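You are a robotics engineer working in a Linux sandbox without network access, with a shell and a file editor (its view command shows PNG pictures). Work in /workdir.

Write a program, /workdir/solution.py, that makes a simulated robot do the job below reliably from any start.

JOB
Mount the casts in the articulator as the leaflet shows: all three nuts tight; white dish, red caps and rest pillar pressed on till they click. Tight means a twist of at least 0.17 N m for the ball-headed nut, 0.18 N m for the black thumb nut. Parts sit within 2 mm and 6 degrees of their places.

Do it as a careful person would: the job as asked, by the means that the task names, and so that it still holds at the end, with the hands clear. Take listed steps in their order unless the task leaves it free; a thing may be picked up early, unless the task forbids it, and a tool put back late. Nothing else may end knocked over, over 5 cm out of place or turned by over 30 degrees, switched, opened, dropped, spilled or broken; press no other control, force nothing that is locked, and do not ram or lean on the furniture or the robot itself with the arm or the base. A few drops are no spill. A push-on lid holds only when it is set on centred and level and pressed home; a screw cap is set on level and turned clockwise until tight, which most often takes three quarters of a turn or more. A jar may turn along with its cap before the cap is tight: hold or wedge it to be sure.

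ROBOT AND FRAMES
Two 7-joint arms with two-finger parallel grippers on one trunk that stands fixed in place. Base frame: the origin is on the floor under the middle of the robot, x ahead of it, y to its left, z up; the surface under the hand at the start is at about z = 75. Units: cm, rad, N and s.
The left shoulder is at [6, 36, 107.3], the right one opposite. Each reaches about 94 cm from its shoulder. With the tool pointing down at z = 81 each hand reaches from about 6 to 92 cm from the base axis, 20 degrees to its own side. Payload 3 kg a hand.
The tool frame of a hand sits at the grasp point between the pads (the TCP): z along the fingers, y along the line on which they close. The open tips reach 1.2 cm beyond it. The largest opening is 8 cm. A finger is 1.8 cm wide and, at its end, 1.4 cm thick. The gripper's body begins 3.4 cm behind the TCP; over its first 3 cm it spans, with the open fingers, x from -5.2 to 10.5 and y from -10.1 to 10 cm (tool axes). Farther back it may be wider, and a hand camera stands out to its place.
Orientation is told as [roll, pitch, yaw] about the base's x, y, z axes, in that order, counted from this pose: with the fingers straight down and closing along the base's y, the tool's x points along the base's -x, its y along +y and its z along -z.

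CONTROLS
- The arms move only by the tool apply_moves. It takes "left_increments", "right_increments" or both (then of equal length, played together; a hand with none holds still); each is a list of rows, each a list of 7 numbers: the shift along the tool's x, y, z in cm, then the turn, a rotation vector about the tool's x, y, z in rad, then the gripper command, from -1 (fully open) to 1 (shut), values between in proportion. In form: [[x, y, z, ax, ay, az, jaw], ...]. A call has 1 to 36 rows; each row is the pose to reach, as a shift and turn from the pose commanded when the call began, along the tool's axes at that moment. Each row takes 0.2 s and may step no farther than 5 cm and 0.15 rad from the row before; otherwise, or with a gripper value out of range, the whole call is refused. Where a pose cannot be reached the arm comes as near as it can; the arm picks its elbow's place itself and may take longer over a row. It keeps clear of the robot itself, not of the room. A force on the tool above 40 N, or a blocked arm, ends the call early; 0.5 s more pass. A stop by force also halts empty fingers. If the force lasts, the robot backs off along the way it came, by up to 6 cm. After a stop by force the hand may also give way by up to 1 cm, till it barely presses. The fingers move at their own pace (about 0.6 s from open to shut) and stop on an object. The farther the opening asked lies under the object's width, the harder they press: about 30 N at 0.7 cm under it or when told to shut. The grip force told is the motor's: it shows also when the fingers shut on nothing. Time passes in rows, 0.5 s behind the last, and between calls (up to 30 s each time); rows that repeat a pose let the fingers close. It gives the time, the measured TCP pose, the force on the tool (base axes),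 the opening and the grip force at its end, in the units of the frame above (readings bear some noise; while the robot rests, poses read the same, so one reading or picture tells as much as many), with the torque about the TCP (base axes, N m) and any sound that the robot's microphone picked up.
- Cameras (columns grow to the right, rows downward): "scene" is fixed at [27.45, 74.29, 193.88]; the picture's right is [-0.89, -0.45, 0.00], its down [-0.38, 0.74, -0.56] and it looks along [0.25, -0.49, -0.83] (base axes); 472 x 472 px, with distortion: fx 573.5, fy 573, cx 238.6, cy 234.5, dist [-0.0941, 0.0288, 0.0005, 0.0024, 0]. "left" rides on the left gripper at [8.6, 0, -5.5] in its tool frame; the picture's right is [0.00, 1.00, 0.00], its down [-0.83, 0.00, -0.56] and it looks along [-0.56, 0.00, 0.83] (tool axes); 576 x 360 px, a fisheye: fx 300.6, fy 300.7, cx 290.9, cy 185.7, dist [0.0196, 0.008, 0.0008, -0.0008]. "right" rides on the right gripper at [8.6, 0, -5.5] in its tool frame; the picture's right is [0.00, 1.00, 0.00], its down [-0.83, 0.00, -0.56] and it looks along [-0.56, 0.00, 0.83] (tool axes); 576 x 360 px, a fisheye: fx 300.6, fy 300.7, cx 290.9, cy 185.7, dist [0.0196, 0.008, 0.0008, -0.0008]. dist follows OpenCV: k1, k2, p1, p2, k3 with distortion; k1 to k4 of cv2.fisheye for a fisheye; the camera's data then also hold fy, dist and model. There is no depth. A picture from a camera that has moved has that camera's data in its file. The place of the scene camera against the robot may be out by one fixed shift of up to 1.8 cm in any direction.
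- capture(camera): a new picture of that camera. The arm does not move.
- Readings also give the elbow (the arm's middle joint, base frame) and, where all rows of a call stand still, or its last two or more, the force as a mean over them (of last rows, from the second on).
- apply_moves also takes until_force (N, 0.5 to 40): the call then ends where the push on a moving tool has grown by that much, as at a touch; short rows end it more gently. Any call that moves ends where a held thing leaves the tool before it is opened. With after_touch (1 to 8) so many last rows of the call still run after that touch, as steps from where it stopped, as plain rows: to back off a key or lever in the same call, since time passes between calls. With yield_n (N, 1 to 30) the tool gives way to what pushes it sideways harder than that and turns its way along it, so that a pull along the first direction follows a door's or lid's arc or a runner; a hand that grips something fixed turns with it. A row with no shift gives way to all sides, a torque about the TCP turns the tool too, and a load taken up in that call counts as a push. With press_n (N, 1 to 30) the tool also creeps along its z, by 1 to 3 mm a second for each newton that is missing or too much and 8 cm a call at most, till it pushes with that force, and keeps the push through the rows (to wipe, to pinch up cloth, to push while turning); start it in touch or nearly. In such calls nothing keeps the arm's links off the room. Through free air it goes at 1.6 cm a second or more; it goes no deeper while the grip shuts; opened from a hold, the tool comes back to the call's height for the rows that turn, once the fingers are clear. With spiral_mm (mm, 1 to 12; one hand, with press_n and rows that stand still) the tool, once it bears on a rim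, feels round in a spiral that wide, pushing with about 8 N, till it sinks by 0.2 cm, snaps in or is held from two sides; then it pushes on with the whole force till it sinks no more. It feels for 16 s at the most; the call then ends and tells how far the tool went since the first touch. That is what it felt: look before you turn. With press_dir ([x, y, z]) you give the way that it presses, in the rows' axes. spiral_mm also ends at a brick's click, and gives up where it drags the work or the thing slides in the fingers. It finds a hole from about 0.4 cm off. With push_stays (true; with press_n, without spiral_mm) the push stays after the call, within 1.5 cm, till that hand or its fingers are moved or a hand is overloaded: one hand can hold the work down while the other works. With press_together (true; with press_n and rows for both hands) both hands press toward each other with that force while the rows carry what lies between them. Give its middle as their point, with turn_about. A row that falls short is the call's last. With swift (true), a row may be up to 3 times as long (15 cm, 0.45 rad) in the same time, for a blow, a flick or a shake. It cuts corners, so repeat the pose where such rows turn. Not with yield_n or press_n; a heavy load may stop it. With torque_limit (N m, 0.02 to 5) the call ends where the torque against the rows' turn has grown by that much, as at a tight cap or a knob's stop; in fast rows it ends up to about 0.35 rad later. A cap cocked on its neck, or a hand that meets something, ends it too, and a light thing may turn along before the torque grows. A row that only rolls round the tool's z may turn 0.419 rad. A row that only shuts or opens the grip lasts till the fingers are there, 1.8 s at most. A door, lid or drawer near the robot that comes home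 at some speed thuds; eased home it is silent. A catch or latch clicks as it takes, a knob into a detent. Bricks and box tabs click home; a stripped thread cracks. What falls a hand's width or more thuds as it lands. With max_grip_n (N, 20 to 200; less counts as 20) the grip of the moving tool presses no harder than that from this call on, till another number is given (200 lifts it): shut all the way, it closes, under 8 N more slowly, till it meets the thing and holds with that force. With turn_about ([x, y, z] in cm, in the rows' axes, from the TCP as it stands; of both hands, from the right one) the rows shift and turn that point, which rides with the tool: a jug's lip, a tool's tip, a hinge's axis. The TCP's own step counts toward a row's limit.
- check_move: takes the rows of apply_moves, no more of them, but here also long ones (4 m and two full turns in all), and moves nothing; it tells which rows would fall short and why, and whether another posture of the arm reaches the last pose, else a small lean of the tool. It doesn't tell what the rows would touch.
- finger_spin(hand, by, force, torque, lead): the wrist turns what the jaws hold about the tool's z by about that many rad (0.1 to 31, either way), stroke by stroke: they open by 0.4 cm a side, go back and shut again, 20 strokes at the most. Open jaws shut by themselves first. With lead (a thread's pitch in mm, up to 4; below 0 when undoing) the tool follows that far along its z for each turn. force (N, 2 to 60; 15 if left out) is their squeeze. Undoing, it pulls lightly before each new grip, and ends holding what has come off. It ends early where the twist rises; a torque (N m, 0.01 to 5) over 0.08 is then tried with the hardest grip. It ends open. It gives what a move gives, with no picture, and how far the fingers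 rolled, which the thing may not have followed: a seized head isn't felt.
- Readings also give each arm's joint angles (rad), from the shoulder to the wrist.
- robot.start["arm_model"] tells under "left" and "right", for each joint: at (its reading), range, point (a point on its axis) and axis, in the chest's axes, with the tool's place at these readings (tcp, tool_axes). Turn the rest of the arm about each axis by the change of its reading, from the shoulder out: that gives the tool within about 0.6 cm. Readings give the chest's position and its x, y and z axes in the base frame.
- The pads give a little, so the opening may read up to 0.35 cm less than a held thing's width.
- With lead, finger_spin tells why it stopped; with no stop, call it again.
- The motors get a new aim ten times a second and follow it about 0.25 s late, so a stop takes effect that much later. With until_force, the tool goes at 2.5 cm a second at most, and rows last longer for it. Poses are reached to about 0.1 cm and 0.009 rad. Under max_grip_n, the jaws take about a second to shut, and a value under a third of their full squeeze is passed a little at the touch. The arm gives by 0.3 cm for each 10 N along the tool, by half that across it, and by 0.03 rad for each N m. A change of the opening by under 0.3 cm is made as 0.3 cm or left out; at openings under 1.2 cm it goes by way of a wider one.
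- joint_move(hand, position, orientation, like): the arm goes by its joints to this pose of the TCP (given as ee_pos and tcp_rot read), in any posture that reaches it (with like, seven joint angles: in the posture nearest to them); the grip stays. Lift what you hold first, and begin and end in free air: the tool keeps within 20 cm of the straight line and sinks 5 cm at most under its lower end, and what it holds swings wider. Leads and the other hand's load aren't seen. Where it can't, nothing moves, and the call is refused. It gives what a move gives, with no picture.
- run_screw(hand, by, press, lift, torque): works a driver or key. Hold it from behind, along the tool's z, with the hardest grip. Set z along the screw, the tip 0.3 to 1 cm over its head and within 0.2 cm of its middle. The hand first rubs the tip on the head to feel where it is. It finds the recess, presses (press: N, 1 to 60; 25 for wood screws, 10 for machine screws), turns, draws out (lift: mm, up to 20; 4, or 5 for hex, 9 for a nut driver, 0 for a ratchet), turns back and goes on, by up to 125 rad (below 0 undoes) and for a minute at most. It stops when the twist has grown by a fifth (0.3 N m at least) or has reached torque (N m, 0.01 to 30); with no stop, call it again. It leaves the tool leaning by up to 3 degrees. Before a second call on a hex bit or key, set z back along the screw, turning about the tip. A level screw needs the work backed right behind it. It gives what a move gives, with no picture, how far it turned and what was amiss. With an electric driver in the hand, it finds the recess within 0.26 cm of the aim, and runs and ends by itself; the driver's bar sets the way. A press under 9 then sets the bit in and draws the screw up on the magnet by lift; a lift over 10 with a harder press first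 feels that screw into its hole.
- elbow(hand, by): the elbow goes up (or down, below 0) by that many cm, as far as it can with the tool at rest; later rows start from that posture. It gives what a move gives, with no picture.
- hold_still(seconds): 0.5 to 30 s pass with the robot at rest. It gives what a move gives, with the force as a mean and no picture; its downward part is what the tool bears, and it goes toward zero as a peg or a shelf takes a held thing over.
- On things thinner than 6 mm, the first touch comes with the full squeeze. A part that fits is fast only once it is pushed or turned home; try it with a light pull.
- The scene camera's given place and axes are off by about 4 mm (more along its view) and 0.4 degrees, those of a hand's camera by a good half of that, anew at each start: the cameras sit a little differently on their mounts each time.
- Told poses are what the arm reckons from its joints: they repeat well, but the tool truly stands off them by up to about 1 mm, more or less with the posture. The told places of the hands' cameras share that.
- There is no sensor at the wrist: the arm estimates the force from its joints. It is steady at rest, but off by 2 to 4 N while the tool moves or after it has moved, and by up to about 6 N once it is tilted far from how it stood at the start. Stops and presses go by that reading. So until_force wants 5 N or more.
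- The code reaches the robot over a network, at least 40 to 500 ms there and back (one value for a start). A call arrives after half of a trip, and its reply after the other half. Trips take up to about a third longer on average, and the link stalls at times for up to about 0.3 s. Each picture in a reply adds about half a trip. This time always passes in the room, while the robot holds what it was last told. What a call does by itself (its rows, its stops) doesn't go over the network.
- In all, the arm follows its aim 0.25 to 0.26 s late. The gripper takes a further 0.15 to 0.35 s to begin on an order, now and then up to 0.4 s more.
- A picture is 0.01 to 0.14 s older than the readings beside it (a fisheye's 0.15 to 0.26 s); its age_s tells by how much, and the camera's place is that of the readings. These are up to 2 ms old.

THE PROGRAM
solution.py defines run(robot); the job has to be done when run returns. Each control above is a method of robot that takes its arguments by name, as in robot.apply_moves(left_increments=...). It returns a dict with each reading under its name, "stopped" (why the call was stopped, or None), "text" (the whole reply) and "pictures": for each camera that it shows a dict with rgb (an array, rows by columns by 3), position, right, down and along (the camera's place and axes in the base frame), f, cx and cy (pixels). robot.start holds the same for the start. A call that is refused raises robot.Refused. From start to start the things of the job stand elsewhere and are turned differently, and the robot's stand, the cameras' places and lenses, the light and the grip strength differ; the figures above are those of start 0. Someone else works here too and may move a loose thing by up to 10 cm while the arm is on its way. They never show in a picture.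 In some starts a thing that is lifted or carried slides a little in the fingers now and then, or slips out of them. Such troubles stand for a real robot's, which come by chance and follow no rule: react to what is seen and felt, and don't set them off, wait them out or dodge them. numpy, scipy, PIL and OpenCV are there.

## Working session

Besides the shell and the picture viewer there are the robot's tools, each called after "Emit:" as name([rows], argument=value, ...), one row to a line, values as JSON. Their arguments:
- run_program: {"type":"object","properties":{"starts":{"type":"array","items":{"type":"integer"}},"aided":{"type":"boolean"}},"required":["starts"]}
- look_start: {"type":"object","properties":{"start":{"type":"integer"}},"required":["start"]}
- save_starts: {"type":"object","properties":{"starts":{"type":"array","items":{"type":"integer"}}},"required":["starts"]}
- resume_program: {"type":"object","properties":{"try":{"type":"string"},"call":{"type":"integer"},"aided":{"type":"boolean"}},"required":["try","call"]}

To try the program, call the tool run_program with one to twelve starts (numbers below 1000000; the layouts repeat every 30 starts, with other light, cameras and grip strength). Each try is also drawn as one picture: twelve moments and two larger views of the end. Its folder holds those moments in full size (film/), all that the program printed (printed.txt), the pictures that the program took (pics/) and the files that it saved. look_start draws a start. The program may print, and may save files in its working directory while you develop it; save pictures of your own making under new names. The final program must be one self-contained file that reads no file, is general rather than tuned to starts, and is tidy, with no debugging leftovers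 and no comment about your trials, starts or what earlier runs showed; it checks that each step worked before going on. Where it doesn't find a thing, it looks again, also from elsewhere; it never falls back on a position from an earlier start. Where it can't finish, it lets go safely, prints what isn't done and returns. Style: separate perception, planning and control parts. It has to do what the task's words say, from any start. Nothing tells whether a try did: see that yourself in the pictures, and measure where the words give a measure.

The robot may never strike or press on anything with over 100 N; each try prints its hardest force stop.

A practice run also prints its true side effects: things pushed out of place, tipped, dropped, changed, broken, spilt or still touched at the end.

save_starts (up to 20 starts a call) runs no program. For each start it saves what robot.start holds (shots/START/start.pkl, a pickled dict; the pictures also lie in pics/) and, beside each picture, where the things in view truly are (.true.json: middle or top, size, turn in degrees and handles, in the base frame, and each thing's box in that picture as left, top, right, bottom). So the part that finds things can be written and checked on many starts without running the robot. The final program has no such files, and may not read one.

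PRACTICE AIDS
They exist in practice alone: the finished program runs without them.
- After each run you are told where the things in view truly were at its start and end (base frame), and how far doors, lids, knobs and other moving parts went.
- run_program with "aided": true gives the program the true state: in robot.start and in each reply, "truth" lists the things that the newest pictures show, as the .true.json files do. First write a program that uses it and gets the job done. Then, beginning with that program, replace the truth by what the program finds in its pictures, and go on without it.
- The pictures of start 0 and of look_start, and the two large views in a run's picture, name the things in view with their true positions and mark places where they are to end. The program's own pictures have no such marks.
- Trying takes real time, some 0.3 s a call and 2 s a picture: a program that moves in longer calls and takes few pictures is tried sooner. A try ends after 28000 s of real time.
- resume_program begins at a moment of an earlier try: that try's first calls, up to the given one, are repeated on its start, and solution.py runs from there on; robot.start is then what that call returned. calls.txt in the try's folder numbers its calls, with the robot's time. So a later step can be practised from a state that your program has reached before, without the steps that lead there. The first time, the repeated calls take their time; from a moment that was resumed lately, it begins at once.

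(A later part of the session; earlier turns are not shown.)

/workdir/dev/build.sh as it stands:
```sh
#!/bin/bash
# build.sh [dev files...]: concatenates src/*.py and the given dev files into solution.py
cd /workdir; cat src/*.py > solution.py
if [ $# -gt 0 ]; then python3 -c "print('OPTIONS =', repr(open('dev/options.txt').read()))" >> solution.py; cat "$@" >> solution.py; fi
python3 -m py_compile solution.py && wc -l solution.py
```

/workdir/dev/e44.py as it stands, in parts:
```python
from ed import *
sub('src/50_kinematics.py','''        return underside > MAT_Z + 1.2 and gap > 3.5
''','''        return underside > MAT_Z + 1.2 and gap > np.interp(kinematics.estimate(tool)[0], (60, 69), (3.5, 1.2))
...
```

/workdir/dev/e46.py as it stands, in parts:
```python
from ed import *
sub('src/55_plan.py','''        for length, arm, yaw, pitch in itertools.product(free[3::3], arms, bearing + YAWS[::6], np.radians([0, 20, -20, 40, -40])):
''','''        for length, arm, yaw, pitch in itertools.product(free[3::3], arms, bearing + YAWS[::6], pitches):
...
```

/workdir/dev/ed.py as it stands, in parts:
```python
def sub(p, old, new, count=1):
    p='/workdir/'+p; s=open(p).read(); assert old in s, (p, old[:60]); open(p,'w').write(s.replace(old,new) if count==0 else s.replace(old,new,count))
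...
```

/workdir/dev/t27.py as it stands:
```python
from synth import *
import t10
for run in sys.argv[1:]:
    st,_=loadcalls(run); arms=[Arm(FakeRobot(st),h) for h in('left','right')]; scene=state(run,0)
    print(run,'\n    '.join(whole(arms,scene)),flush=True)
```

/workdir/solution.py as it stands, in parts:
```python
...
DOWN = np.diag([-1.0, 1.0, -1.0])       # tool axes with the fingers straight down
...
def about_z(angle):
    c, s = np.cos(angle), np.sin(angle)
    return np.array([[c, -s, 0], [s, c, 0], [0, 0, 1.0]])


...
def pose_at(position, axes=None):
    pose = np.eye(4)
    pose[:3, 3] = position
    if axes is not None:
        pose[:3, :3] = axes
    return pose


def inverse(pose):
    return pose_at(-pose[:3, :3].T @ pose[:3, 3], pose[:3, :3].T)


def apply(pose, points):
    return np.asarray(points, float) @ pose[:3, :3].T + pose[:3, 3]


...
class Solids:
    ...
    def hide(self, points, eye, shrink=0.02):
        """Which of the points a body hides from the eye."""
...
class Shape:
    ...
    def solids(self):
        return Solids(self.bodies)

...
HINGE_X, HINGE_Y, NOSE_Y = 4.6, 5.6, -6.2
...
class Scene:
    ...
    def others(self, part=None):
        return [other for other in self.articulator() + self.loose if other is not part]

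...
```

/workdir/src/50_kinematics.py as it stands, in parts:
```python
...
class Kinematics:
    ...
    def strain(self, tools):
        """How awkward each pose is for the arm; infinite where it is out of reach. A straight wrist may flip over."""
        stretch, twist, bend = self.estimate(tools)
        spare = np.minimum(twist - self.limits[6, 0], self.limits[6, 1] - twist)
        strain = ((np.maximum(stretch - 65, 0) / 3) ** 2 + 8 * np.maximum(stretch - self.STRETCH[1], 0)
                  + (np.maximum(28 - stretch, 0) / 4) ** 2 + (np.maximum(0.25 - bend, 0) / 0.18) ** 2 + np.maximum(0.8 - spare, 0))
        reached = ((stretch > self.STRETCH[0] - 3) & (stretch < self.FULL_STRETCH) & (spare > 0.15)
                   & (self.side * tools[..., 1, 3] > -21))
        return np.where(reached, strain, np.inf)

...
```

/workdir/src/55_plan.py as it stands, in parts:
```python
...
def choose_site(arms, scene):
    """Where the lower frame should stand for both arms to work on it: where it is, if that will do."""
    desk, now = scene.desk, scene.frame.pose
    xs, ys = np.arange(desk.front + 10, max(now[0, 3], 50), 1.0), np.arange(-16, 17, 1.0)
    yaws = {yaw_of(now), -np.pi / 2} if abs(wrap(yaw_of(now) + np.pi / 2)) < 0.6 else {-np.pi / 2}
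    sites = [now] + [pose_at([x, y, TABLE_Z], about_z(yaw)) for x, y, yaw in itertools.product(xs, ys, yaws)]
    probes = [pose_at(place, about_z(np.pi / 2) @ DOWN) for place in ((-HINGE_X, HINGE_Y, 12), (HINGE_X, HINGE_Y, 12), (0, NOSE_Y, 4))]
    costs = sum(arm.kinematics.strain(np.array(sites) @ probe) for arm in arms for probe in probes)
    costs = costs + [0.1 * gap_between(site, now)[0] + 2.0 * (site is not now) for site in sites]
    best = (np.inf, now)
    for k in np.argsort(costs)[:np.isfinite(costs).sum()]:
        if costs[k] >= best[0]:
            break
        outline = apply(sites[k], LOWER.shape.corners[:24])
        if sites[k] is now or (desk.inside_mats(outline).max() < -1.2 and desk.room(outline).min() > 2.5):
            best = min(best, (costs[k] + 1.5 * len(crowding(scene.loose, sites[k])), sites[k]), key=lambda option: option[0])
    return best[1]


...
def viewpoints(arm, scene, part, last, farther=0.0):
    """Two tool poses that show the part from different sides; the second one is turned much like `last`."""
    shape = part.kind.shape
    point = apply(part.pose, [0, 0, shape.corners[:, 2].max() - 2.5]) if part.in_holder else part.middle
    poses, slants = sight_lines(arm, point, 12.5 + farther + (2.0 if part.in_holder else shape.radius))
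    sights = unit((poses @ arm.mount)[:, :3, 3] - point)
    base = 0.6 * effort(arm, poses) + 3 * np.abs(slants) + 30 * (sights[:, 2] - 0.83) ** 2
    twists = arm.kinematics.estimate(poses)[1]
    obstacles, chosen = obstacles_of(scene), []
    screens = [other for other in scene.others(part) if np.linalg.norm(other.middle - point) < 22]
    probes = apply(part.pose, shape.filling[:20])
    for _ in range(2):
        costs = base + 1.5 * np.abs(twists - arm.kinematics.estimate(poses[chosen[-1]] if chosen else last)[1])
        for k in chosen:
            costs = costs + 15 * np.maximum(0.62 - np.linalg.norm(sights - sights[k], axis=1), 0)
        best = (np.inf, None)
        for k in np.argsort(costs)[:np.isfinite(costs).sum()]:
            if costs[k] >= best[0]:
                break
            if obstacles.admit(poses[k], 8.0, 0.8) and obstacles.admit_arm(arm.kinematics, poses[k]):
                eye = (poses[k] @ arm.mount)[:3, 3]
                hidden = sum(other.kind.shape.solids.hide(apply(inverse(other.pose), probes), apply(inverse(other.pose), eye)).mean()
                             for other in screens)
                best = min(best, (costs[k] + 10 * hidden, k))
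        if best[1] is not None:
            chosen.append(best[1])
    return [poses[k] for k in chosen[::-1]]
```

```bash
cd /workdir/dev; export OMP_NUM_THREADS=1 OPENBLAS_NUM_THREADS=1; cat > e47.py <<'E'
from ed import *
sub('src/55_plan.py','''    probes = [pose_at(place, about_z(np.pi / 2) @ DOWN) for place in ((-HINGE_X, HINGE_Y, 12), (HINGE_X, HINGE_Y, 12), (0, NOSE_Y, 4))]
''','''    probes = [pose_at(place, about_z(np.pi / 2) @ DOWN)
              for place in ((-HINGE_X, HINGE_Y, 12), (HINGE_X, HINGE_Y, 12), (0, NOSE_Y, 4))]
''')
sub('src/55_plan.py','''                hidden = sum(other.kind.shape.solids.hide(apply(inverse(other.pose), probes), apply(inverse(other.pose), eye)).mean()
                             for other in screens)
''','''                hidden = sum(solids.hide(apply(inward, probes), apply(inward, eye)).mean() for solids, inward in screens)
''')
sub('src/55_plan.py','''    screens = [other for other in scene.others(part) if np.linalg.norm(other.middle - point) < 22]
''','''    screens = [(other.kind.shape.solids, inverse(other.pose))
               for other in scene.others(part) if np.linalg.norm(other.middle - point) < 22]
''')
sub('src/50_kinematics.py','''                  + (np.maximum(28 - stretch, 0) / 4) ** 2 + (np.maximum(0.25 - bend, 0) / 0.18) ** 2 + np.maximum(0.8 - spare, 0))
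''','''                  + (np.maximum(28 - stretch, 0) / 4) ** 2 + (np.maximum(0.25 - bend, 0) / 0.18) ** 2
                  + np.maximum(0.8 - spare, 0))
''')
E
python3 e47.py; python3 t27.py 025_start113 026_start128 | cut -c1-150; cd ..; dev/build.sh; cp solution.py dev/final_027.py; sed -n '/def twist/,/return met/p' solution.py
```

```text
025_start113 brace [57, 18]: shove l [-4.  1.] lean 0 | l 9/-0 z1.3 4s
    ball-head [30, -36]: r 23/23 z1.6 t0@51,-25 | r 0/0 z1.4 1s
    upper fra [67, -41]: r 39/38 z1.8 t0@47,-36 | r 15/15 z1.6 0s
    thumb nut [27, -22]: r 15/15 z1.6 t0@51,-22 | r 0/0 z1.5 1s
    rest pill [36, -33]: r 12/8 z2.8 t90@51,-28 | r 45/-38 z3.2 t0@51,-30 | r 0/-0 z3.2 1s
026_start128 ball-head [94, -37]: clear pin [64. 18.] | r 37/38 z1.8 t0@59,-37 | r 0/-0 z1.4 2s
    rest pill [57, -28]: r 45/-38 z3.2 t0@59,-34 | r 0/0 z3.2 0s
2893 solution.py
    def twist(self, arm, tool, width, *angles):
        """Grips a part at this pose, turns it through these anticlockwise angles and lets go. Returns whether the pads met it."""
        self.come_to(arm, tool, width + 1.2)
        arm.set_jaws(0.0, max_grip_n=200)
        met = width / 3 < arm.opening < width + 0.45
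        if met:
            stations = [turned_about(arm.aim, about_z(angle), tool[:3, 3]) for angle in angles]
            for station in stations:
                arm.follow([station], spin=0.05, rest=1)
        arm.set_jaws(max(width, arm.opening) + RELEASE_SPARE)
        arm.rise(3.5)
        return met
```

Emit:
run_program(starts=[150,151,155,157,159,160,162,164,166,167,172,174], aided=false)

```text
start 150: the program ran to its end; ended at 1641 s after 631 calls; force stops 0; side effects: none; picture: runs/027_start150/film.png
truly, at the start (base frame, cm): lower articulator frame middle [72.7, 3.7, 76.5], turned -85.0 degrees; square post middle [81.3, 41.7, 80.2], turned -83.0 degrees; square post middle [82.1, 35.2, 80.2], turned -83.0 degrees; cross brace middle [83.0, 27.3, 77.0], turned -83.0 degrees; blue mounting plate middle [61.1, 31.7, 76.6], turned 30.0 degrees; yellow mounted cast middle [72.7, 31.6, 77.6], turned -83.0 degrees; red wax bite middle [58.9, 5.8, 75.5], turned -149.0 degrees; blue mounted cast middle [54.8, 17.7, 77.7], turned -80.0 degrees; orange mounting plate middle [58.6, 39.4, 77.2], turned -74.0 degrees; upper articulator frame middle [71.9, -16.4, 77.6], turned 91.0 degrees; incisal pin middle [82.5, -30.5, 82.1], turned -90.0 degrees; ball-headed nut middle [53.0, -21.9, 76.4], turned 112.0 degrees; ball-headed nut middle [63.4, -32.1, 77.2], turned -71.0 degrees; black thumb nut middle [59.8, -23.1, 76.4], turned 75.0 degrees; white incisal dish middle [55.0, -31.2, 76.5], turned 64.0 degrees; red joint cap middle [87.3, -29.6, 76.1], turned 87.0 degrees
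truly, at the end (base frame, cm): lower articulator frame middle [61.9, 1.0, 76.5], turned -85.0 degrees; square post middle [68.1, -3.1, 81.0], turned -90.0 degrees; square post middle [67.3, 6.1, 81.0], turned -90.0 degrees; cross brace middle [67.7, 1.5, 84.0], turned -85.0 degrees; blue mounting plate middle [62.1, 1.0, 77.4], turned -174.0 degrees; yellow mounted cast middle [61.8, 1.0, 79.4], turned -84.0 degrees; red wax bite middle [61.5, 1.0, 81.4], turned -85.0 degrees; blue mounted cast middle [61.7, 1.0, 83.7], turned -85.0 degrees; orange mounting plate middle [61.9, 1.1, 86.7], turned 5.0 degrees; upper articulator frame middle [61.8, 1.0, 87.3], turned -85.0 degrees; incisal pin middle [55.8, 0.6, 84.1], turned -117.0 degrees; ball-headed nut middle [67.3, 6.1, 85.8], turned 90.0 degrees; ball-headed nut middle [68.1, -3.1, 85.8], turned 154.0 degrees; black thumb nut middle [61.9, 1.1, 87.9], turned -175.0 degrees; white incisal dish middle [55.9, 0.5, 77.3], turned -38.0 degrees; red joint cap middle [68.0, -3.1, 87.9], turned -30.0 degrees
The casts are mounted.

start 151: the program ran to its end; ended at 1328 s after 524 calls; force stops 0; side effects: none; picture: runs/027_start151/film.png
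truly, at the start (base frame, cm): lower articulator frame middle [52.3, -11.8, 76.5], turned -81.0 degrees; square post middle [55.3, 21.2, 80.2], turned -89.0 degrees; square post middle [55.4, 14.7, 80.2], turned -89.0 degrees; cross brace middle [55.4, 6.7, 77.0], turned -89.0 degrees; blue mounting plate middle [74.9, 20.7, 75.8], turned 100.0 degrees; yellow mounted cast middle [45.7, 12.1, 77.6], turned -89.0 degrees; red wax bite middle [32.6, 16.0, 76.3], turned -106.0 degrees; blue mounted cast middle [29.0, -7.9, 77.1], turned 29.0 degrees; orange mounting plate middle [54.1, 31.6, 76.4], turned 93.0 degrees; upper articulator frame middle [53.3, -32.3, 77.4], turned -105.0 degrees; incisal pin middle [57.5, -50.5, 82.1], turned -90.0 degrees; ball-headed nut middle [37.1, -48.3, 77.2], turned -1.0 degrees; ball-headed nut middle [39.1, -10.9, 76.4], turned 62.0 degrees; black thumb nut middle [44.1, -63.8, 75.6], turned -80.0 degrees; white incisal dish middle [32.6, -19.9, 75.7], turned -92.0 degrees; red joint cap middle [32.9, -52.0, 76.5], turned 128.0 degrees
truly, at the end (base frame, cm): lower articulator frame middle [52.1, -11.9, 76.5], turned -81.0 degrees; square post middle [58.6, -15.5, 81.0], turned 95.0 degrees; square post middle [57.1, -6.4, 81.0], turned -85.0 degrees; cross brace middle [57.9, -11.0, 84.0], turned -81.0 degrees; blue mounting plate middle [52.3, -11.8, 77.4], turned 100.0 degrees; yellow mounted cast middle [52.1, -11.8, 79.4], turned -80.0 degrees; red wax bite middle [51.8, -11.9, 81.4], turned -80.0 degrees; blue mounted cast middle [52.0, -11.8, 83.7], turned -79.0 degrees; orange mounting plate middle [52.3, -11.8, 86.7], turned -170.0 degrees; upper articulator frame middle [52.0, -11.9, 87.3], turned -81.0 degrees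; incisal pin middle [46.1, -12.8, 84.1], turned -120.0 degrees; ball-headed nut middle [58.6, -15.5, 85.8], turned -179.0 degrees; ball-headed nut middle [57.1, -6.4, 85.8], turned -154.0 degrees; black thumb nut middle [52.3, -11.8, 87.9], turned 128.0 degrees; white incisal dish middle [46.2, -12.8, 77.3], turned 85.0 degrees; red joint cap middle [58.5, -15.5, 88.0], turned 158.0 degrees
The casts are mounted.

start 155: the program ran to its end; ended at 1374 s after 533 calls; force stops 0; side effects: none; picture: runs/027_start155/film.png
truly, at the start (base frame, cm): lower articulator frame middle [56.0, 1.1, 76.5], turned -103.0 degrees; square post middle [62.5, 38.0, 80.2], turned -90.0 degrees; square post middle [62.5, 31.5, 80.2], turned -90.0 degrees; cross brace middle [62.5, 23.5, 77.0], turned -90.0 degrees; blue mounting plate middle [34.7, 35.9, 76.6], turned 45.0 degrees; yellow mounted cast middle [52.7, 29.0, 77.6], turned -90.0 degrees; red wax bite middle [40.4, 21.2, 76.3], turned 126.0 degrees; blue mounted cast middle [36.2, 9.6, 77.1], turned 60.0 degrees; orange mounting plate middle [37.5, -2.7, 76.4], turned -99.0 degrees; upper articulator frame middle [68.9, -26.8, 76.7], turned 89.0 degrees; incisal pin middle [62.5, -35.5, 82.1], turned -90.0 degrees; ball-headed nut middle [39.2, -43.4, 76.4], turned 117.0 degrees; ball-headed nut middle [67.1, -46.9, 76.4], turned -5.0 degrees; black thumb nut middle [45.7, -23.6, 76.4], turned 164.0 degrees; white incisal dish middle [33.1, -26.3, 75.7], turned 26.0 degrees; red joint cap middle [70.0, -16.3, 75.7], turned 48.0 degrees
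truly, at the end (base frame, cm): lower articulator frame middle [56.1, 1.0, 76.5], turned -104.0 degrees; square post middle [60.6, -4.8, 81.0], turned -18.0 degrees; square post middle [62.9, 4.1, 81.0], turned -18.0 degrees; cross brace middle [61.8, -0.3, 84.0], turned -103.0 degrees; blue mounting plate middle [56.3, 1.0, 77.4], turned 168.0 degrees; yellow mounted cast middle [56.0, 1.0, 79.4], turned -103.0 degrees; red wax bite middle [55.8, 1.1, 81.4], turned -103.0 degrees; blue mounted cast middle [56.0, 1.1, 83.7], turned -103.0 degrees; orange mounting plate middle [56.2, 1.0, 86.7], turned 78.0 degrees; upper articulator frame middle [56.0, 1.0, 87.3], turned -104.0 degrees; incisal pin middle [50.2, 2.4, 84.1], turned 153.0 degrees; ball-headed nut middle [62.9, 4.1, 85.8], turned 146.0 degrees; ball-headed nut middle [60.6, -4.8, 85.8], turned 170.0 degrees; black thumb nut middle [56.2, 1.0, 87.9], turned -119.0 degrees; white incisal dish middle [50.3, 2.5, 77.3], turned 37.0 degrees; red joint cap middle [62.8, 4.1, 88.0], turned 128.0 degrees
The casts are mounted.

start 157: the program ran to its end; ended at 1599 s after 582 calls; force stops 0; side effects: none; picture: runs/027_start157/film.png
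truly, at the start (base frame, cm): lower articulator frame middle [74.4, 10.2, 76.5], turned -99.0 degrees; square post middle [81.9, 44.5, 80.2], turned -89.0 degrees; square post middle [81.9, 38.0, 80.2], turned -89.0 degrees; cross brace middle [82.0, 30.0, 77.0], turned -89.0 degrees; blue mounting plate middle [73.7, 53.3, 75.8], turned -120.0 degrees; yellow mounted cast middle [72.2, 35.4, 77.6], turned -89.0 degrees; red wax bite middle [92.0, 42.1, 75.5], turned -51.0 degrees; blue mounted cast middle [56.6, 47.8, 77.9], turned 143.0 degrees; orange mounting plate middle [61.3, 0.5, 76.4], turned 7.0 degrees; upper articulator frame middle [71.9, -13.9, 77.8], turned 7.0 degrees; incisal pin middle [82.5, -30.5, 82.1], turned -90.0 degrees; ball-headed nut middle [62.5, -18.8, 77.2], turned 105.0 degrees; ball-headed nut middle [52.1, -15.8, 76.4], turned -58.0 degrees; black thumb nut middle [58.1, 8.2, 75.6], turned 105.0 degrees; white incisal dish middle [84.5, -37.1, 75.7], turned -48.0 degrees; red joint cap middle [56.2, -29.1, 76.5], turned -171.0 degrees
truly, at the end (base frame, cm): lower articulator frame middle [62.0, 1.1, 76.5], turned -90.0 degrees; square post middle [67.8, -3.5, 81.0], turned -95.0 degrees; square post middle [67.8, 5.7, 81.0], turned -95.0 degrees; cross brace middle [67.8, 1.1, 84.0], turned -90.0 degrees; blue mounting plate middle [62.2, 1.1, 77.4], turned 180.0 degrees; yellow mounted cast middle [61.9, 1.1, 79.4], turned -90.0 degrees; red wax bite middle [61.6, 1.1, 81.4], turned -90.0 degrees; blue mounted cast middle [61.8, 1.1, 83.7], turned -90.0 degrees; orange mounting plate middle [62.1, 1.1, 86.7], turned -89.0 degrees; upper articulator frame middle [61.9, 1.0, 87.3], turned -90.0 degrees; incisal pin middle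 [55.9, 1.0, 84.1], turned -104.0 degrees; ball-headed nut middle [67.7, -3.5, 85.8], turned -82.0 degrees; ball-headed nut middle [67.8, 5.7, 85.8], turned -85.0 degrees; black thumb nut middle [62.1, 1.1, 87.9], turned 152.0 degrees; white incisal dish middle [56.0, 1.1, 77.3], turned -109.0 degrees; red joint cap middle [67.7, 5.7, 88.0], turned 114.0 degrees
The casts are mounted.

start 159: the program ran to its end; ended at 1709 s after 609 calls; force stops 0; side effects: none; picture: runs/027_start159/film.png
truly, at the start (base frame, cm): lower articulator frame middle [65.3, -2.9, 76.5], turned -84.0 degrees; square post middle [70.7, 32.5, 80.2], turned -90.0 degrees; square post middle [70.7, 26.0, 80.2], turned -90.0 degrees; cross brace middle [70.6, 18.0, 77.0], turned -90.0 degrees; blue mounting plate middle [53.4, 19.8, 76.6], turned -90.0 degrees; yellow mounted cast middle [60.9, 23.5, 77.6], turned -90.0 degrees; red wax bite middle [46.0, -9.4, 75.5], turned 127.0 degrees; blue mounted cast middle [49.1, 0.2, 77.1], turned 36.0 degrees; orange mounting plate middle [52.4, 37.0, 77.2], turned 65.0 degrees; upper articulator frame middle [84.1, -38.7, 76.3], turned 113.0 degrees; incisal pin middle [72.5, -40.5, 82.1], turned -90.0 degrees; ball-headed nut middle [41.6, -39.0, 76.4], turned 100.0 degrees; ball-headed nut middle [41.4, -32.6, 76.4], turned 138.0 degrees; black thumb nut middle [55.1, -43.1, 76.4], turned 69.0 degrees; white incisal dish middle [47.3, -41.1, 76.5], turned 106.0 degrees; red joint cap middle [68.7, -51.6, 75.7], turned 177.0 degrees
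truly, at the end (base frame, cm): lower articulator frame middle [63.0, -0.1, 76.5], turned -84.0 degrees; square post middle [69.3, -4.1, 81.0], turned -89.0 degrees; square post middle [68.3, 5.1, 81.0], turned 2.0 degrees; cross brace middle [68.8, 0.5, 84.0], turned -84.0 degrees; blue mounting plate middle [63.2, -0.1, 77.4], turned -84.0 degrees; yellow mounted cast middle [63.0, -0.1, 79.4], turned -83.0 degrees; red wax bite middle [62.7, -0.1, 81.4], turned -82.0 degrees; blue mounted cast middle [62.9, -0.1, 83.7], turned -81.0 degrees; orange mounting plate middle [63.2, -0.1, 86.7], turned -171.0 degrees; upper articulator frame middle [62.9, -0.1, 87.3], turned -84.0 degrees; incisal pin middle [57.0, -0.7, 84.1], turned -77.0 degrees; ball-headed nut middle [69.3, -4.1, 85.8], turned -107.0 degrees; ball-headed nut middle [68.3, 5.1, 85.8], turned -67.0 degrees; black thumb nut middle [63.2, -0.1, 87.9], turned 101.0 degrees; white incisal dish middle [57.1, -0.7, 77.3], turned 149.0 degrees; red joint cap middle [69.2, -4.1, 88.0], turned 84.0 degrees
Trying again: the lower frame has moved.
Trying again: the blue cast has slipped out of the fingers.
Trying again: the right arm stopped on its way (stopped in row 2 (right hand): the held thing left the tool; the commanded pose is now the measured one).
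The casts are mounted.

start 160: the program ran to its end; ended at 1720 s after 610 calls; force stops 1, the hardest at 40 N; side effects: none; picture: runs/027_start160/film.png
truly, at the start (base frame, cm): lower articulator frame middle [65.7, 9.4, 76.5], turned -80.0 degrees; square post middle [72.3, 46.9, 80.2], turned -89.0 degrees; square post middle [72.4, 40.4, 80.2], turned -89.0 degrees; cross brace middle [72.5, 32.4, 77.0], turned -89.0 degrees; blue mounting plate middle [86.4, 41.7, 75.8], turned 97.0 degrees; yellow mounted cast middle [62.7, 37.8, 77.6], turned -89.0 degrees; red wax bite middle [65.3, 49.4, 76.3], turned -39.0 degrees; blue mounted cast middle [43.3, 43.7, 77.6], turned -149.0 degrees; orange mounting plate middle [52.4, 26.0, 77.2], turned 106.0 degrees; upper articulator frame middle [67.2, -10.7, 77.3], turned -46.0 degrees; incisal pin middle [72.5, -30.5, 82.1], turned -90.0 degrees; ball-headed nut middle [71.9, -23.9, 77.2], turned 24.0 degrees; ball-headed nut middle [45.9, -13.2, 77.2], turned -136.0 degrees; black thumb nut middle [63.9, -34.0, 76.4], turned 161.0 degrees; white incisal dish middle [49.2, -39.1, 75.7], turned 55.0 degrees; red joint cap middle [69.0, -42.4, 75.7], turned -145.0 degrees
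truly, at the end (base frame, cm): lower articulator frame middle [58.0, 5.9, 76.5], turned -79.0 degrees; square post middle [64.6, 2.5, 81.0], turned -84.0 degrees; square post middle [62.9, 11.5, 81.0], turned -84.0 degrees; cross brace middle [63.8, 7.0, 84.0], turned -79.0 degrees; blue mounting plate middle [58.2, 6.0, 77.4], turned -168.0 degrees; yellow mounted cast middle [58.0, 5.9, 79.4], turned -78.0 degrees; red wax bite middle [57.7, 5.9, 81.4], turned -78.0 degrees; blue mounted cast middle [57.9, 5.9, 83.7], turned -78.0 degrees; orange mounting plate middle [58.2, 6.0, 86.7], turned -167.0 degrees; upper articulator frame middle [57.9, 5.9, 87.3], turned -80.0 degrees; incisal pin middle [52.1, 4.8, 84.1], turned -114.0 degrees; ball-headed nut middle [64.6, 2.5, 85.8], turned 114.0 degrees; ball-headed nut middle [62.9, 11.5, 85.8], turned 111.0 degrees; black thumb nut middle [58.2, 6.0, 87.9], turned -160.0 degrees; white incisal dish middle [52.2, 4.8, 77.3], turned 56.0 degrees; red joint cap middle [64.5, 2.4, 88.0], turned 139.0 degrees
Trying again: the fingers did not close right on the ball-headed nut.
Trying again: the left arm stopped on its way (stopped in row 7 (left hand): the held thing left the tool; the commanded pose is now the measured one).
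Trying again: the right arm stopped on its way (stopped in row 20 (right hand): the force on the tool passed its limit at 40 N (the readings are from after the stop); the commanded pose is now the measured one).
The casts are mounted.

start 162: the program ran to its end; ended at 1415 s after 558 calls; force stops 0; side effects: none; picture: runs/027_start162/film.png
truly, at the start (base frame, cm): lower articulator frame middle [62.4, 8.3, 76.5], turned -77.0 degrees; square post middle [67.3, 44.2, 80.2], turned -95.0 degrees; square post middle [66.8, 37.8, 80.2], turned -95.0 degrees; cross brace middle [66.1, 29.8, 77.0], turned -95.0 degrees; blue mounting plate middle [84.3, 41.6, 75.8], turned -76.0 degrees; yellow mounted cast middle [56.8, 36.1, 77.6], turned -95.0 degrees; red wax bite middle [40.2, 5.8, 75.5], turned -54.0 degrees; blue mounted cast middle [37.4, 42.2, 77.5], turned -118.0 degrees; orange mounting plate middle [46.1, 16.3, 76.4], turned 2.0 degrees; upper articulator frame middle [64.6, -15.5, 77.6], turned -84.0 degrees; incisal pin middle [67.5, -30.5, 82.1], turned -90.0 degrees; ball-headed nut middle [50.2, 7.6, 76.4], turned -32.0 degrees; ball-headed nut middle [36.3, -18.1, 75.9], turned -67.0 degrees; black thumb nut middle [47.9, -1.9, 75.6], turned 63.0 degrees; white incisal dish middle [40.7, -12.4, 76.5], turned -107.0 degrees; red joint cap middle [77.7, -33.5, 75.7], turned 124.0 degrees
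truly, at the end (base frame, cm): lower articulator frame middle [59.9, 4.0, 76.5], turned -77.0 degrees; square post middle [66.6, 0.8, 81.0], turned -81.0 degrees; square post middle [64.5, 9.8, 81.0], turned -81.0 degrees; cross brace middle [65.6, 5.3, 84.0], turned -77.0 degrees; blue mounting plate middle [60.1, 4.0, 77.4], turned -76.0 degrees; yellow mounted cast middle [59.9, 4.0, 79.4], turned -75.0 degrees; red wax bite middle [59.6, 4.0, 81.4], turned -76.0 degrees; blue mounted cast middle [59.9, 4.0, 83.7], turned -77.0 degrees; orange mounting plate middle [60.1, 4.1, 86.7], turned -167.0 degrees; upper articulator frame middle [59.8, 4.0, 87.3], turned -77.0 degrees; incisal pin middle [54.0, 2.6, 84.1], turned -133.0 degrees; ball-headed nut middle [64.5, 9.8, 85.8], turned 145.0 degrees; ball-headed nut middle [66.6, 0.8, 85.8], turned -17.0 degrees; black thumb nut middle [60.1, 4.1, 87.9], turned -63.0 degrees; white incisal dish middle [54.1, 2.6, 77.3], turned -140.0 degrees; red joint cap middle [64.4, 9.8, 88.0], turned 92.0 degrees
Trying again: the lower frame has moved.
Trying again: the blue cast has moved.
The casts are mounted.

start 164: the program ran to its end; ended at 1401 s after 569 calls; force stops 0; side effects: none; picture: runs/027_start164/film.png
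truly, at the start (base frame, cm): lower articulator frame middle [70.2, -1.5, 76.5], turned -99.0 degrees; square post middle [78.3, 35.5, 80.2], turned -93.0 degrees; square post middle [77.9, 29.0, 80.2], turned -93.0 degrees; cross brace middle [77.4, 21.0, 77.0], turned -93.0 degrees; blue mounting plate middle [60.0, 22.4, 76.6], turned 99.0 degrees; yellow mounted cast middle [68.0, 27.0, 77.6], turned -93.0 degrees; red wax bite middle [49.0, 17.2, 76.3], turned 57.0 degrees; blue mounted cast middle [76.7, 51.9, 77.1], turned 168.0 degrees; orange mounting plate middle [60.6, 42.4, 77.0], turned 90.0 degrees; upper articulator frame middle [53.9, 3.0, 76.0], turned -3.0 degrees; incisal pin middle [77.5, -35.5, 82.1], turned -90.0 degrees; ball-headed nut middle [84.6, -5.5, 76.4], turned 75.0 degrees; ball-headed nut middle [78.8, -21.1, 77.2], turned -81.0 degrees; black thumb nut middle [61.6, -46.6, 75.6], turned -67.0 degrees; white incisal dish middle [51.3, -39.2, 76.5], turned 171.0 degrees; red joint cap middle [57.9, -17.6, 76.5], turned 45.0 degrees
truly, at the end (base frame, cm): lower articulator frame middle [61.7, 1.1, 76.5], turned -99.0 degrees; square post middle [66.7, -4.3, 81.0], turned -13.0 degrees; square post middle [68.1, 4.8, 81.0], turned -13.0 degrees; cross brace middle [67.5, 0.3, 84.0], turned -99.0 degrees; blue mounting plate middle [61.9, 1.1, 77.4], turned 173.0 degrees; yellow mounted cast middle [61.7, 1.1, 79.4], turned -97.0 degrees; red wax bite middle [61.4, 1.1, 81.4], turned -97.0 degrees; blue mounted cast middle [61.6, 1.1, 83.7], turned -95.0 degrees; orange mounting plate middle [61.9, 1.1, 86.7], turned -6.0 degrees; upper articulator frame middle [61.6, 1.2, 87.3], turned -99.0 degrees; incisal pin middle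 [55.7, 2.1, 84.1], turned -133.0 degrees; ball-headed nut middle [68.1, 4.8, 85.8], turned 114.0 degrees; ball-headed nut middle [66.7, -4.3, 85.8], turned -87.0 degrees; black thumb nut middle [61.9, 1.1, 87.9], turned 149.0 degrees; white incisal dish middle [55.8, 2.0, 77.3], turned 94.0 degrees; red joint cap middle [66.6, -4.3, 88.0], turned -54.0 degrees
The casts are mounted.

start 166: the program ran to its end; ended at 1504 s after 553 calls; force stops 0; side effects: none; picture: runs/027_start166/film.png
truly, at the start (base frame, cm): lower articulator frame middle [51.9, -1.8, 76.5], turned -98.0 degrees; square post middle [55.4, 36.3, 80.2], turned -91.0 degrees; square post middle [55.3, 29.8, 80.2], turned -91.0 degrees; cross brace middle [55.2, 21.8, 77.0], turned -91.0 degrees; blue mounting plate middle [72.9, 32.1, 75.8], turned 176.0 degrees; yellow mounted cast middle [45.5, 27.5, 77.6], turned -91.0 degrees; red wax bite middle [34.1, 39.0, 76.3], turned 82.0 degrees; blue mounted cast middle [48.1, 42.7, 77.7], turned 49.0 degrees; orange mounting plate middle [30.5, -1.3, 76.4], turned -39.0 degrees; upper articulator frame middle [50.6, -29.6, 77.4], turned -102.0 degrees; incisal pin middle [57.5, -40.5, 82.1], turned -90.0 degrees; ball-headed nut middle [32.2, -16.0, 76.9], turned -57.0 degrees; ball-headed nut middle [26.0, -14.3, 76.4], turned 106.0 degrees; black thumb nut middle [56.1, -12.4, 75.6], turned 0.0 degrees; white incisal dish middle [48.8, -41.4, 76.5], turned -109.0 degrees; red joint cap middle [27.2, -32.0, 75.7], turned 171.0 degrees
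truly, at the end (base frame, cm): lower articulator frame middle [51.8, -1.8, 76.5], turned -98.0 degrees; square post middle [57.0, -7.2, 81.0], turned -103.0 degrees; square post middle [58.3, 1.9, 81.0], turned -103.0 degrees; cross brace middle [57.6, -2.6, 84.0], turned -98.0 degrees; blue mounting plate middle [52.1, -1.8, 77.4], turned -98.0 degrees; yellow mounted cast middle [51.8, -1.7, 79.4], turned -99.0 degrees; red wax bite middle [51.5, -1.7, 81.4], turned -99.0 degrees; blue mounted cast middle [51.7, -1.7, 83.7], turned -98.0 degrees; orange mounting plate middle [52.0, -1.8, 86.7], turned 82.0 degrees; upper articulator frame middle [51.7, -1.8, 87.3], turned -98.0 degrees; incisal pin middle [45.9, -0.9, 84.1], turned -141.0 degrees; ball-headed nut middle [58.3, 1.9, 85.8], turned -95.0 degrees; ball-headed nut middle [57.0, -7.2, 85.8], turned -159.0 degrees; black thumb nut middle [52.0, -1.8, 87.9], turned 55.0 degrees; white incisal dish middle [46.0, -0.9, 77.3], turned -75.0 degrees; red joint cap middle [58.2, 1.9, 88.0], turned 169.0 degrees
The casts are mounted.

start 167: the program ran to its end; ended at 1392 s after 572 calls; force stops 0; side effects: none; picture: runs/027_start167/film.png
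truly, at the start (base frame, cm): lower articulator frame middle [72.2, -3.2, 76.5], turned -80.0 degrees; square post middle [76.6, 31.2, 80.2], turned -89.0 degrees; square post middle [76.7, 24.7, 80.2], turned -89.0 degrees; cross brace middle [76.9, 16.7, 77.0], turned -89.0 degrees; blue mounting plate middle [70.3, 34.6, 76.6], turned 41.0 degrees; yellow mounted cast middle [67.0, 22.0, 77.6], turned -89.0 degrees; red wax bite middle [51.3, 30.6, 76.3], turned -44.0 degrees; blue mounted cast middle [55.4, 16.6, 77.9], turned 106.0 degrees; orange mounting plate middle [61.6, 35.5, 77.2], turned 94.0 degrees; upper articulator frame middle [67.3, -22.5, 77.7], turned 95.0 degrees; incisal pin middle [77.4, -40.3, 82.1], turned -90.0 degrees; ball-headed nut middle [48.6, -24.8, 76.9], turned -133.0 degrees; ball-headed nut middle [55.6, -19.4, 77.2], turned -26.0 degrees; black thumb nut middle [60.1, 1.0, 75.6], turned 152.0 degrees; white incisal dish middle [52.1, -9.9, 75.7], turned -147.0 degrees; red joint cap middle [61.8, -51.4, 75.7], turned 17.0 degrees
truly, at the end (base frame, cm): lower articulator frame middle [61.6, 0.1, 76.5], turned -91.0 degrees; square post middle [67.4, -4.6, 81.0], turned -5.0 degrees; square post middle [67.5, 4.6, 81.0], turned -95.0 degrees; cross brace middle [67.5, 0.0, 84.0], turned -90.0 degrees; blue mounting plate middle [61.9, 0.0, 77.4], turned 91.0 degrees; yellow mounted cast middle [61.6, 0.1, 79.4], turned -89.0 degrees; red wax bite middle [61.3, 0.1, 81.4], turned -89.0 degrees; blue mounted cast middle [61.5, 0.1, 83.7], turned -89.0 degrees; orange mounting plate middle [61.8, 0.1, 86.7], turned -179.0 degrees; upper articulator frame middle [61.5, 0.1, 87.3], turned -91.0 degrees; incisal pin middle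 [55.6, 0.2, 84.1], turned 158.0 degrees; ball-headed nut middle [67.4, -4.6, 85.8], turned 10.0 degrees; ball-headed nut middle [67.5, 4.6, 85.8], turned 40.0 degrees; black thumb nut middle [61.8, 0.1, 87.9], turned -88.0 degrees; white incisal dish middle [55.7, 0.1, 77.3], turned -58.0 degrees; red joint cap middle [67.3, -4.6, 88.0], turned -6.0 degrees
The casts are mounted.

start 172: the program ran to its end; ended at 1402 s after 544 calls; force stops 0; side effects: none; picture: runs/027_start172/film.png
truly, at the start (base frame, cm): lower articulator frame middle [54.2, 3.5, 76.5], turned -93.0 degrees; square post middle [60.8, 36.6, 80.2], turned -89.0 degrees; square post middle [60.9, 30.1, 80.2], turned -89.0 degrees; cross brace middle [61.0, 22.1, 77.0], turned -89.0 degrees; blue mounting plate middle [54.5, 48.3, 75.8], turned 87.0 degrees; yellow mounted cast middle [51.2, 27.4, 77.6], turned -89.0 degrees; red wax bite middle [35.5, 33.1, 76.3], turned 171.0 degrees; blue mounted cast middle [36.5, 11.2, 77.5], turned -31.0 degrees; orange mounting plate middle [50.2, 20.0, 77.2], turned -15.0 degrees; upper articulator frame middle [45.0, -15.6, 76.8], turned 113.0 degrees; incisal pin middle [61.0, -35.4, 82.1], turned -93.0 degrees; ball-headed nut middle [31.7, -5.2, 76.4], turned 83.0 degrees; ball-headed nut middle [82.0, -27.4, 76.4], turned -128.0 degrees; black thumb nut middle [38.3, -39.7, 76.2], turned 57.0 degrees; white incisal dish middle [50.9, -45.5, 75.7], turned 177.0 degrees; red joint cap middle [65.9, -15.0, 76.5], turned -164.0 degrees
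truly, at the end (base frame, cm): lower articulator frame middle [54.2, 3.5, 76.5], turned -94.0 degrees; square post middle [59.7, -1.5, 81.0], turned -98.0 degrees; square post middle [60.3, 7.7, 81.0], turned -8.0 degrees; cross brace middle [60.1, 3.1, 84.0], turned -93.0 degrees; blue mounting plate middle [54.4, 3.5, 77.4], turned 177.0 degrees; yellow mounted cast middle [54.1, 3.5, 79.4], turned -93.0 degrees; red wax bite middle [53.9, 3.5, 81.4], turned -92.0 degrees; blue mounted cast middle [54.1, 3.5, 83.7], turned -91.0 degrees; orange mounting plate middle [54.3, 3.5, 86.7], turned 179.0 degrees; upper articulator frame middle [54.1, 3.5, 87.3], turned -94.0 degrees; incisal pin middle [48.2, 3.9, 84.1], turned -44.0 degrees; ball-headed nut middle [60.3, 7.7, 85.8], turned -118.0 degrees; ball-headed nut middle [59.7, -1.5, 85.8], turned -59.0 degrees; black thumb nut middle [54.3, 3.5, 87.9], turned -63.0 degrees; white incisal dish middle [48.3, 3.8, 77.3], turned 72.0 degrees; red joint cap middle [60.2, 7.7, 88.0], turned 161.0 degrees
Trying again: the wax bite has moved.
The casts are mounted.

start 174: the program ran to its end; ended at 1431 s after 567 calls; force stops 0; side effects: none; picture: runs/027_start174/film.png
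truly, at the start (base frame, cm): lower articulator frame middle [51.8, -2.4, 76.5], turned -87.0 degrees; square post middle [54.7, 34.4, 80.2], turned -86.0 degrees; square post middle [55.1, 27.9, 80.2], turned -86.0 degrees; cross brace middle [55.7, 19.9, 77.0], turned -86.0 degrees; blue mounting plate middle [71.4, 38.4, 75.8], turned 87.0 degrees; yellow mounted cast middle [45.6, 24.7, 77.6], turned -86.0 degrees; red wax bite middle [37.8, 11.9, 76.3], turned 85.0 degrees; blue mounted cast middle [27.7, 11.0, 77.6], turned -90.0 degrees; orange mounting plate middle [37.9, -3.8, 76.4], turned -174.0 degrees; upper articulator frame middle [50.9, -19.7, 77.2], turned 112.0 degrees; incisal pin middle [57.5, -40.5, 82.1], turned -90.0 degrees; ball-headed nut middle [32.3, -33.4, 77.2], turned -145.0 degrees; ball-headed nut middle [41.6, -44.8, 77.2], turned -5.0 degrees; black thumb nut middle [36.6, -12.3, 75.6], turned -37.0 degrees; white incisal dish middle [31.4, 4.5, 75.7], turned -84.0 degrees; red joint cap middle [33.8, -25.3, 76.5], turned -169.0 degrees
truly, at the end (base frame, cm): lower articulator frame middle [51.5, -2.5, 76.5], turned -87.0 degrees; square post middle [57.5, -6.8, 81.0], turned -92.0 degrees; square post middle [57.1, 2.4, 81.0], turned -92.0 degrees; cross brace middle [57.4, -2.2, 84.0], turned -87.0 degrees; blue mounting plate middle [51.7, -2.5, 77.4], turned -177.0 degrees; yellow mounted cast middle [51.4, -2.5, 79.4], turned -87.0 degrees; red wax bite middle [51.1, -2.5, 81.4], turned -87.0 degrees; blue mounted cast middle [51.3, -2.5, 83.7], turned -87.0 degrees; orange mounting plate middle [51.6, -2.4, 86.7], turned -177.0 degrees; upper articulator frame middle [51.4, -2.5, 87.3], turned -88.0 degrees; incisal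 pin middle [45.5, -2.7, 84.1], turned 116.0 degrees; ball-headed nut middle [57.1, 2.4, 85.8], turned 74.0 degrees; ball-headed nut middle [57.5, -6.8, 85.8], turned 135.0 degrees; black thumb nut middle [51.6, -2.4, 87.9], turned 25.0 degrees; white incisal dish middle [45.5, -2.8, 77.3], turned 123.0 degrees; red joint cap middle [57.0, 2.4, 88.0], turned 175.0 degrees
Trying again: the ball-headed nut has slipped out of the fingers.
Trying again: the left arm stopped on its way (stopped in row 4 (left hand): the held thing left the tool; the commanded pose is now the measured one).
The casts are mounted.
```

```bash
cd /workdir; cmp solution.py dev/final_027.py && echo same; ls runs | tail -15; ls runs/027_start150 runs/027_start150/film; ls runs/027_start150/pics | tail -8; cat runs/027_start150/printed.txt | tail -30; cat dev/mont.py
```

```text
same
026_start128
026_start131
026_start139
027_start150
027_start151
027_start155
027_start157
027_start159
027_start160
027_start162
027_start164
027_start166
027_start167
027_start172
027_start174
runs/027_start150:
calls.txt
film
film.png
pics
printed.txt
solution.py

runs/027_start150/film:
00_0s.png
01_70s.png
02_109s.png
03_145s.png
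04_205s.png
05_283s.png
06_451s.png
07_728s.png
08_1001s.png
09_1225s.png
10_1465s.png
11_1641s.png
660_right.json
660_right.png
662_right.json
662_right.png
671_right.json
671_right.png
673_right.json
673_right.png
The casts are mounted.
import pickle, numpy as np, cv2, sys
def load(s): return pickle.load(open(f'/workdir/shots/{s}/start.pkl','rb'))
for k in range(0,30,6):
    ims=[]
    for s in range(k,k+6):
        d=load(s); im=d['pictures']['scene']['rgb'][:,:,::-1].copy()
        print(s, im.shape, d['pictures']['scene']['position'], d['pictures']['scene']['f'], d['pictures']['left']['rgb'].shape, d['pictures']['left']['f'],d['pictures']['left']['model'], d['left_ee_pos'], d['right_ee_pos'], d['chest position'])
        c=np.zeros((640,640,3),np.uint8); sc=640/max(im.shape[:2]); im=cv2.resize(im,None,fx=sc,fy=sc,interpolation=cv2.INTER_CUBIC); c[:im.shape[0],:im.shape[1]]=im[:640,:640]
        cv2.putText(c,str(s),(5,25),0,0.8,(0,255,255),2); ims.append(c)
    cv2.imwrite(f'/workdir/view/scenes{k}.png',np.vstack([np.hstack(ims[:3]),np.hstack(ims[3:])]))
```

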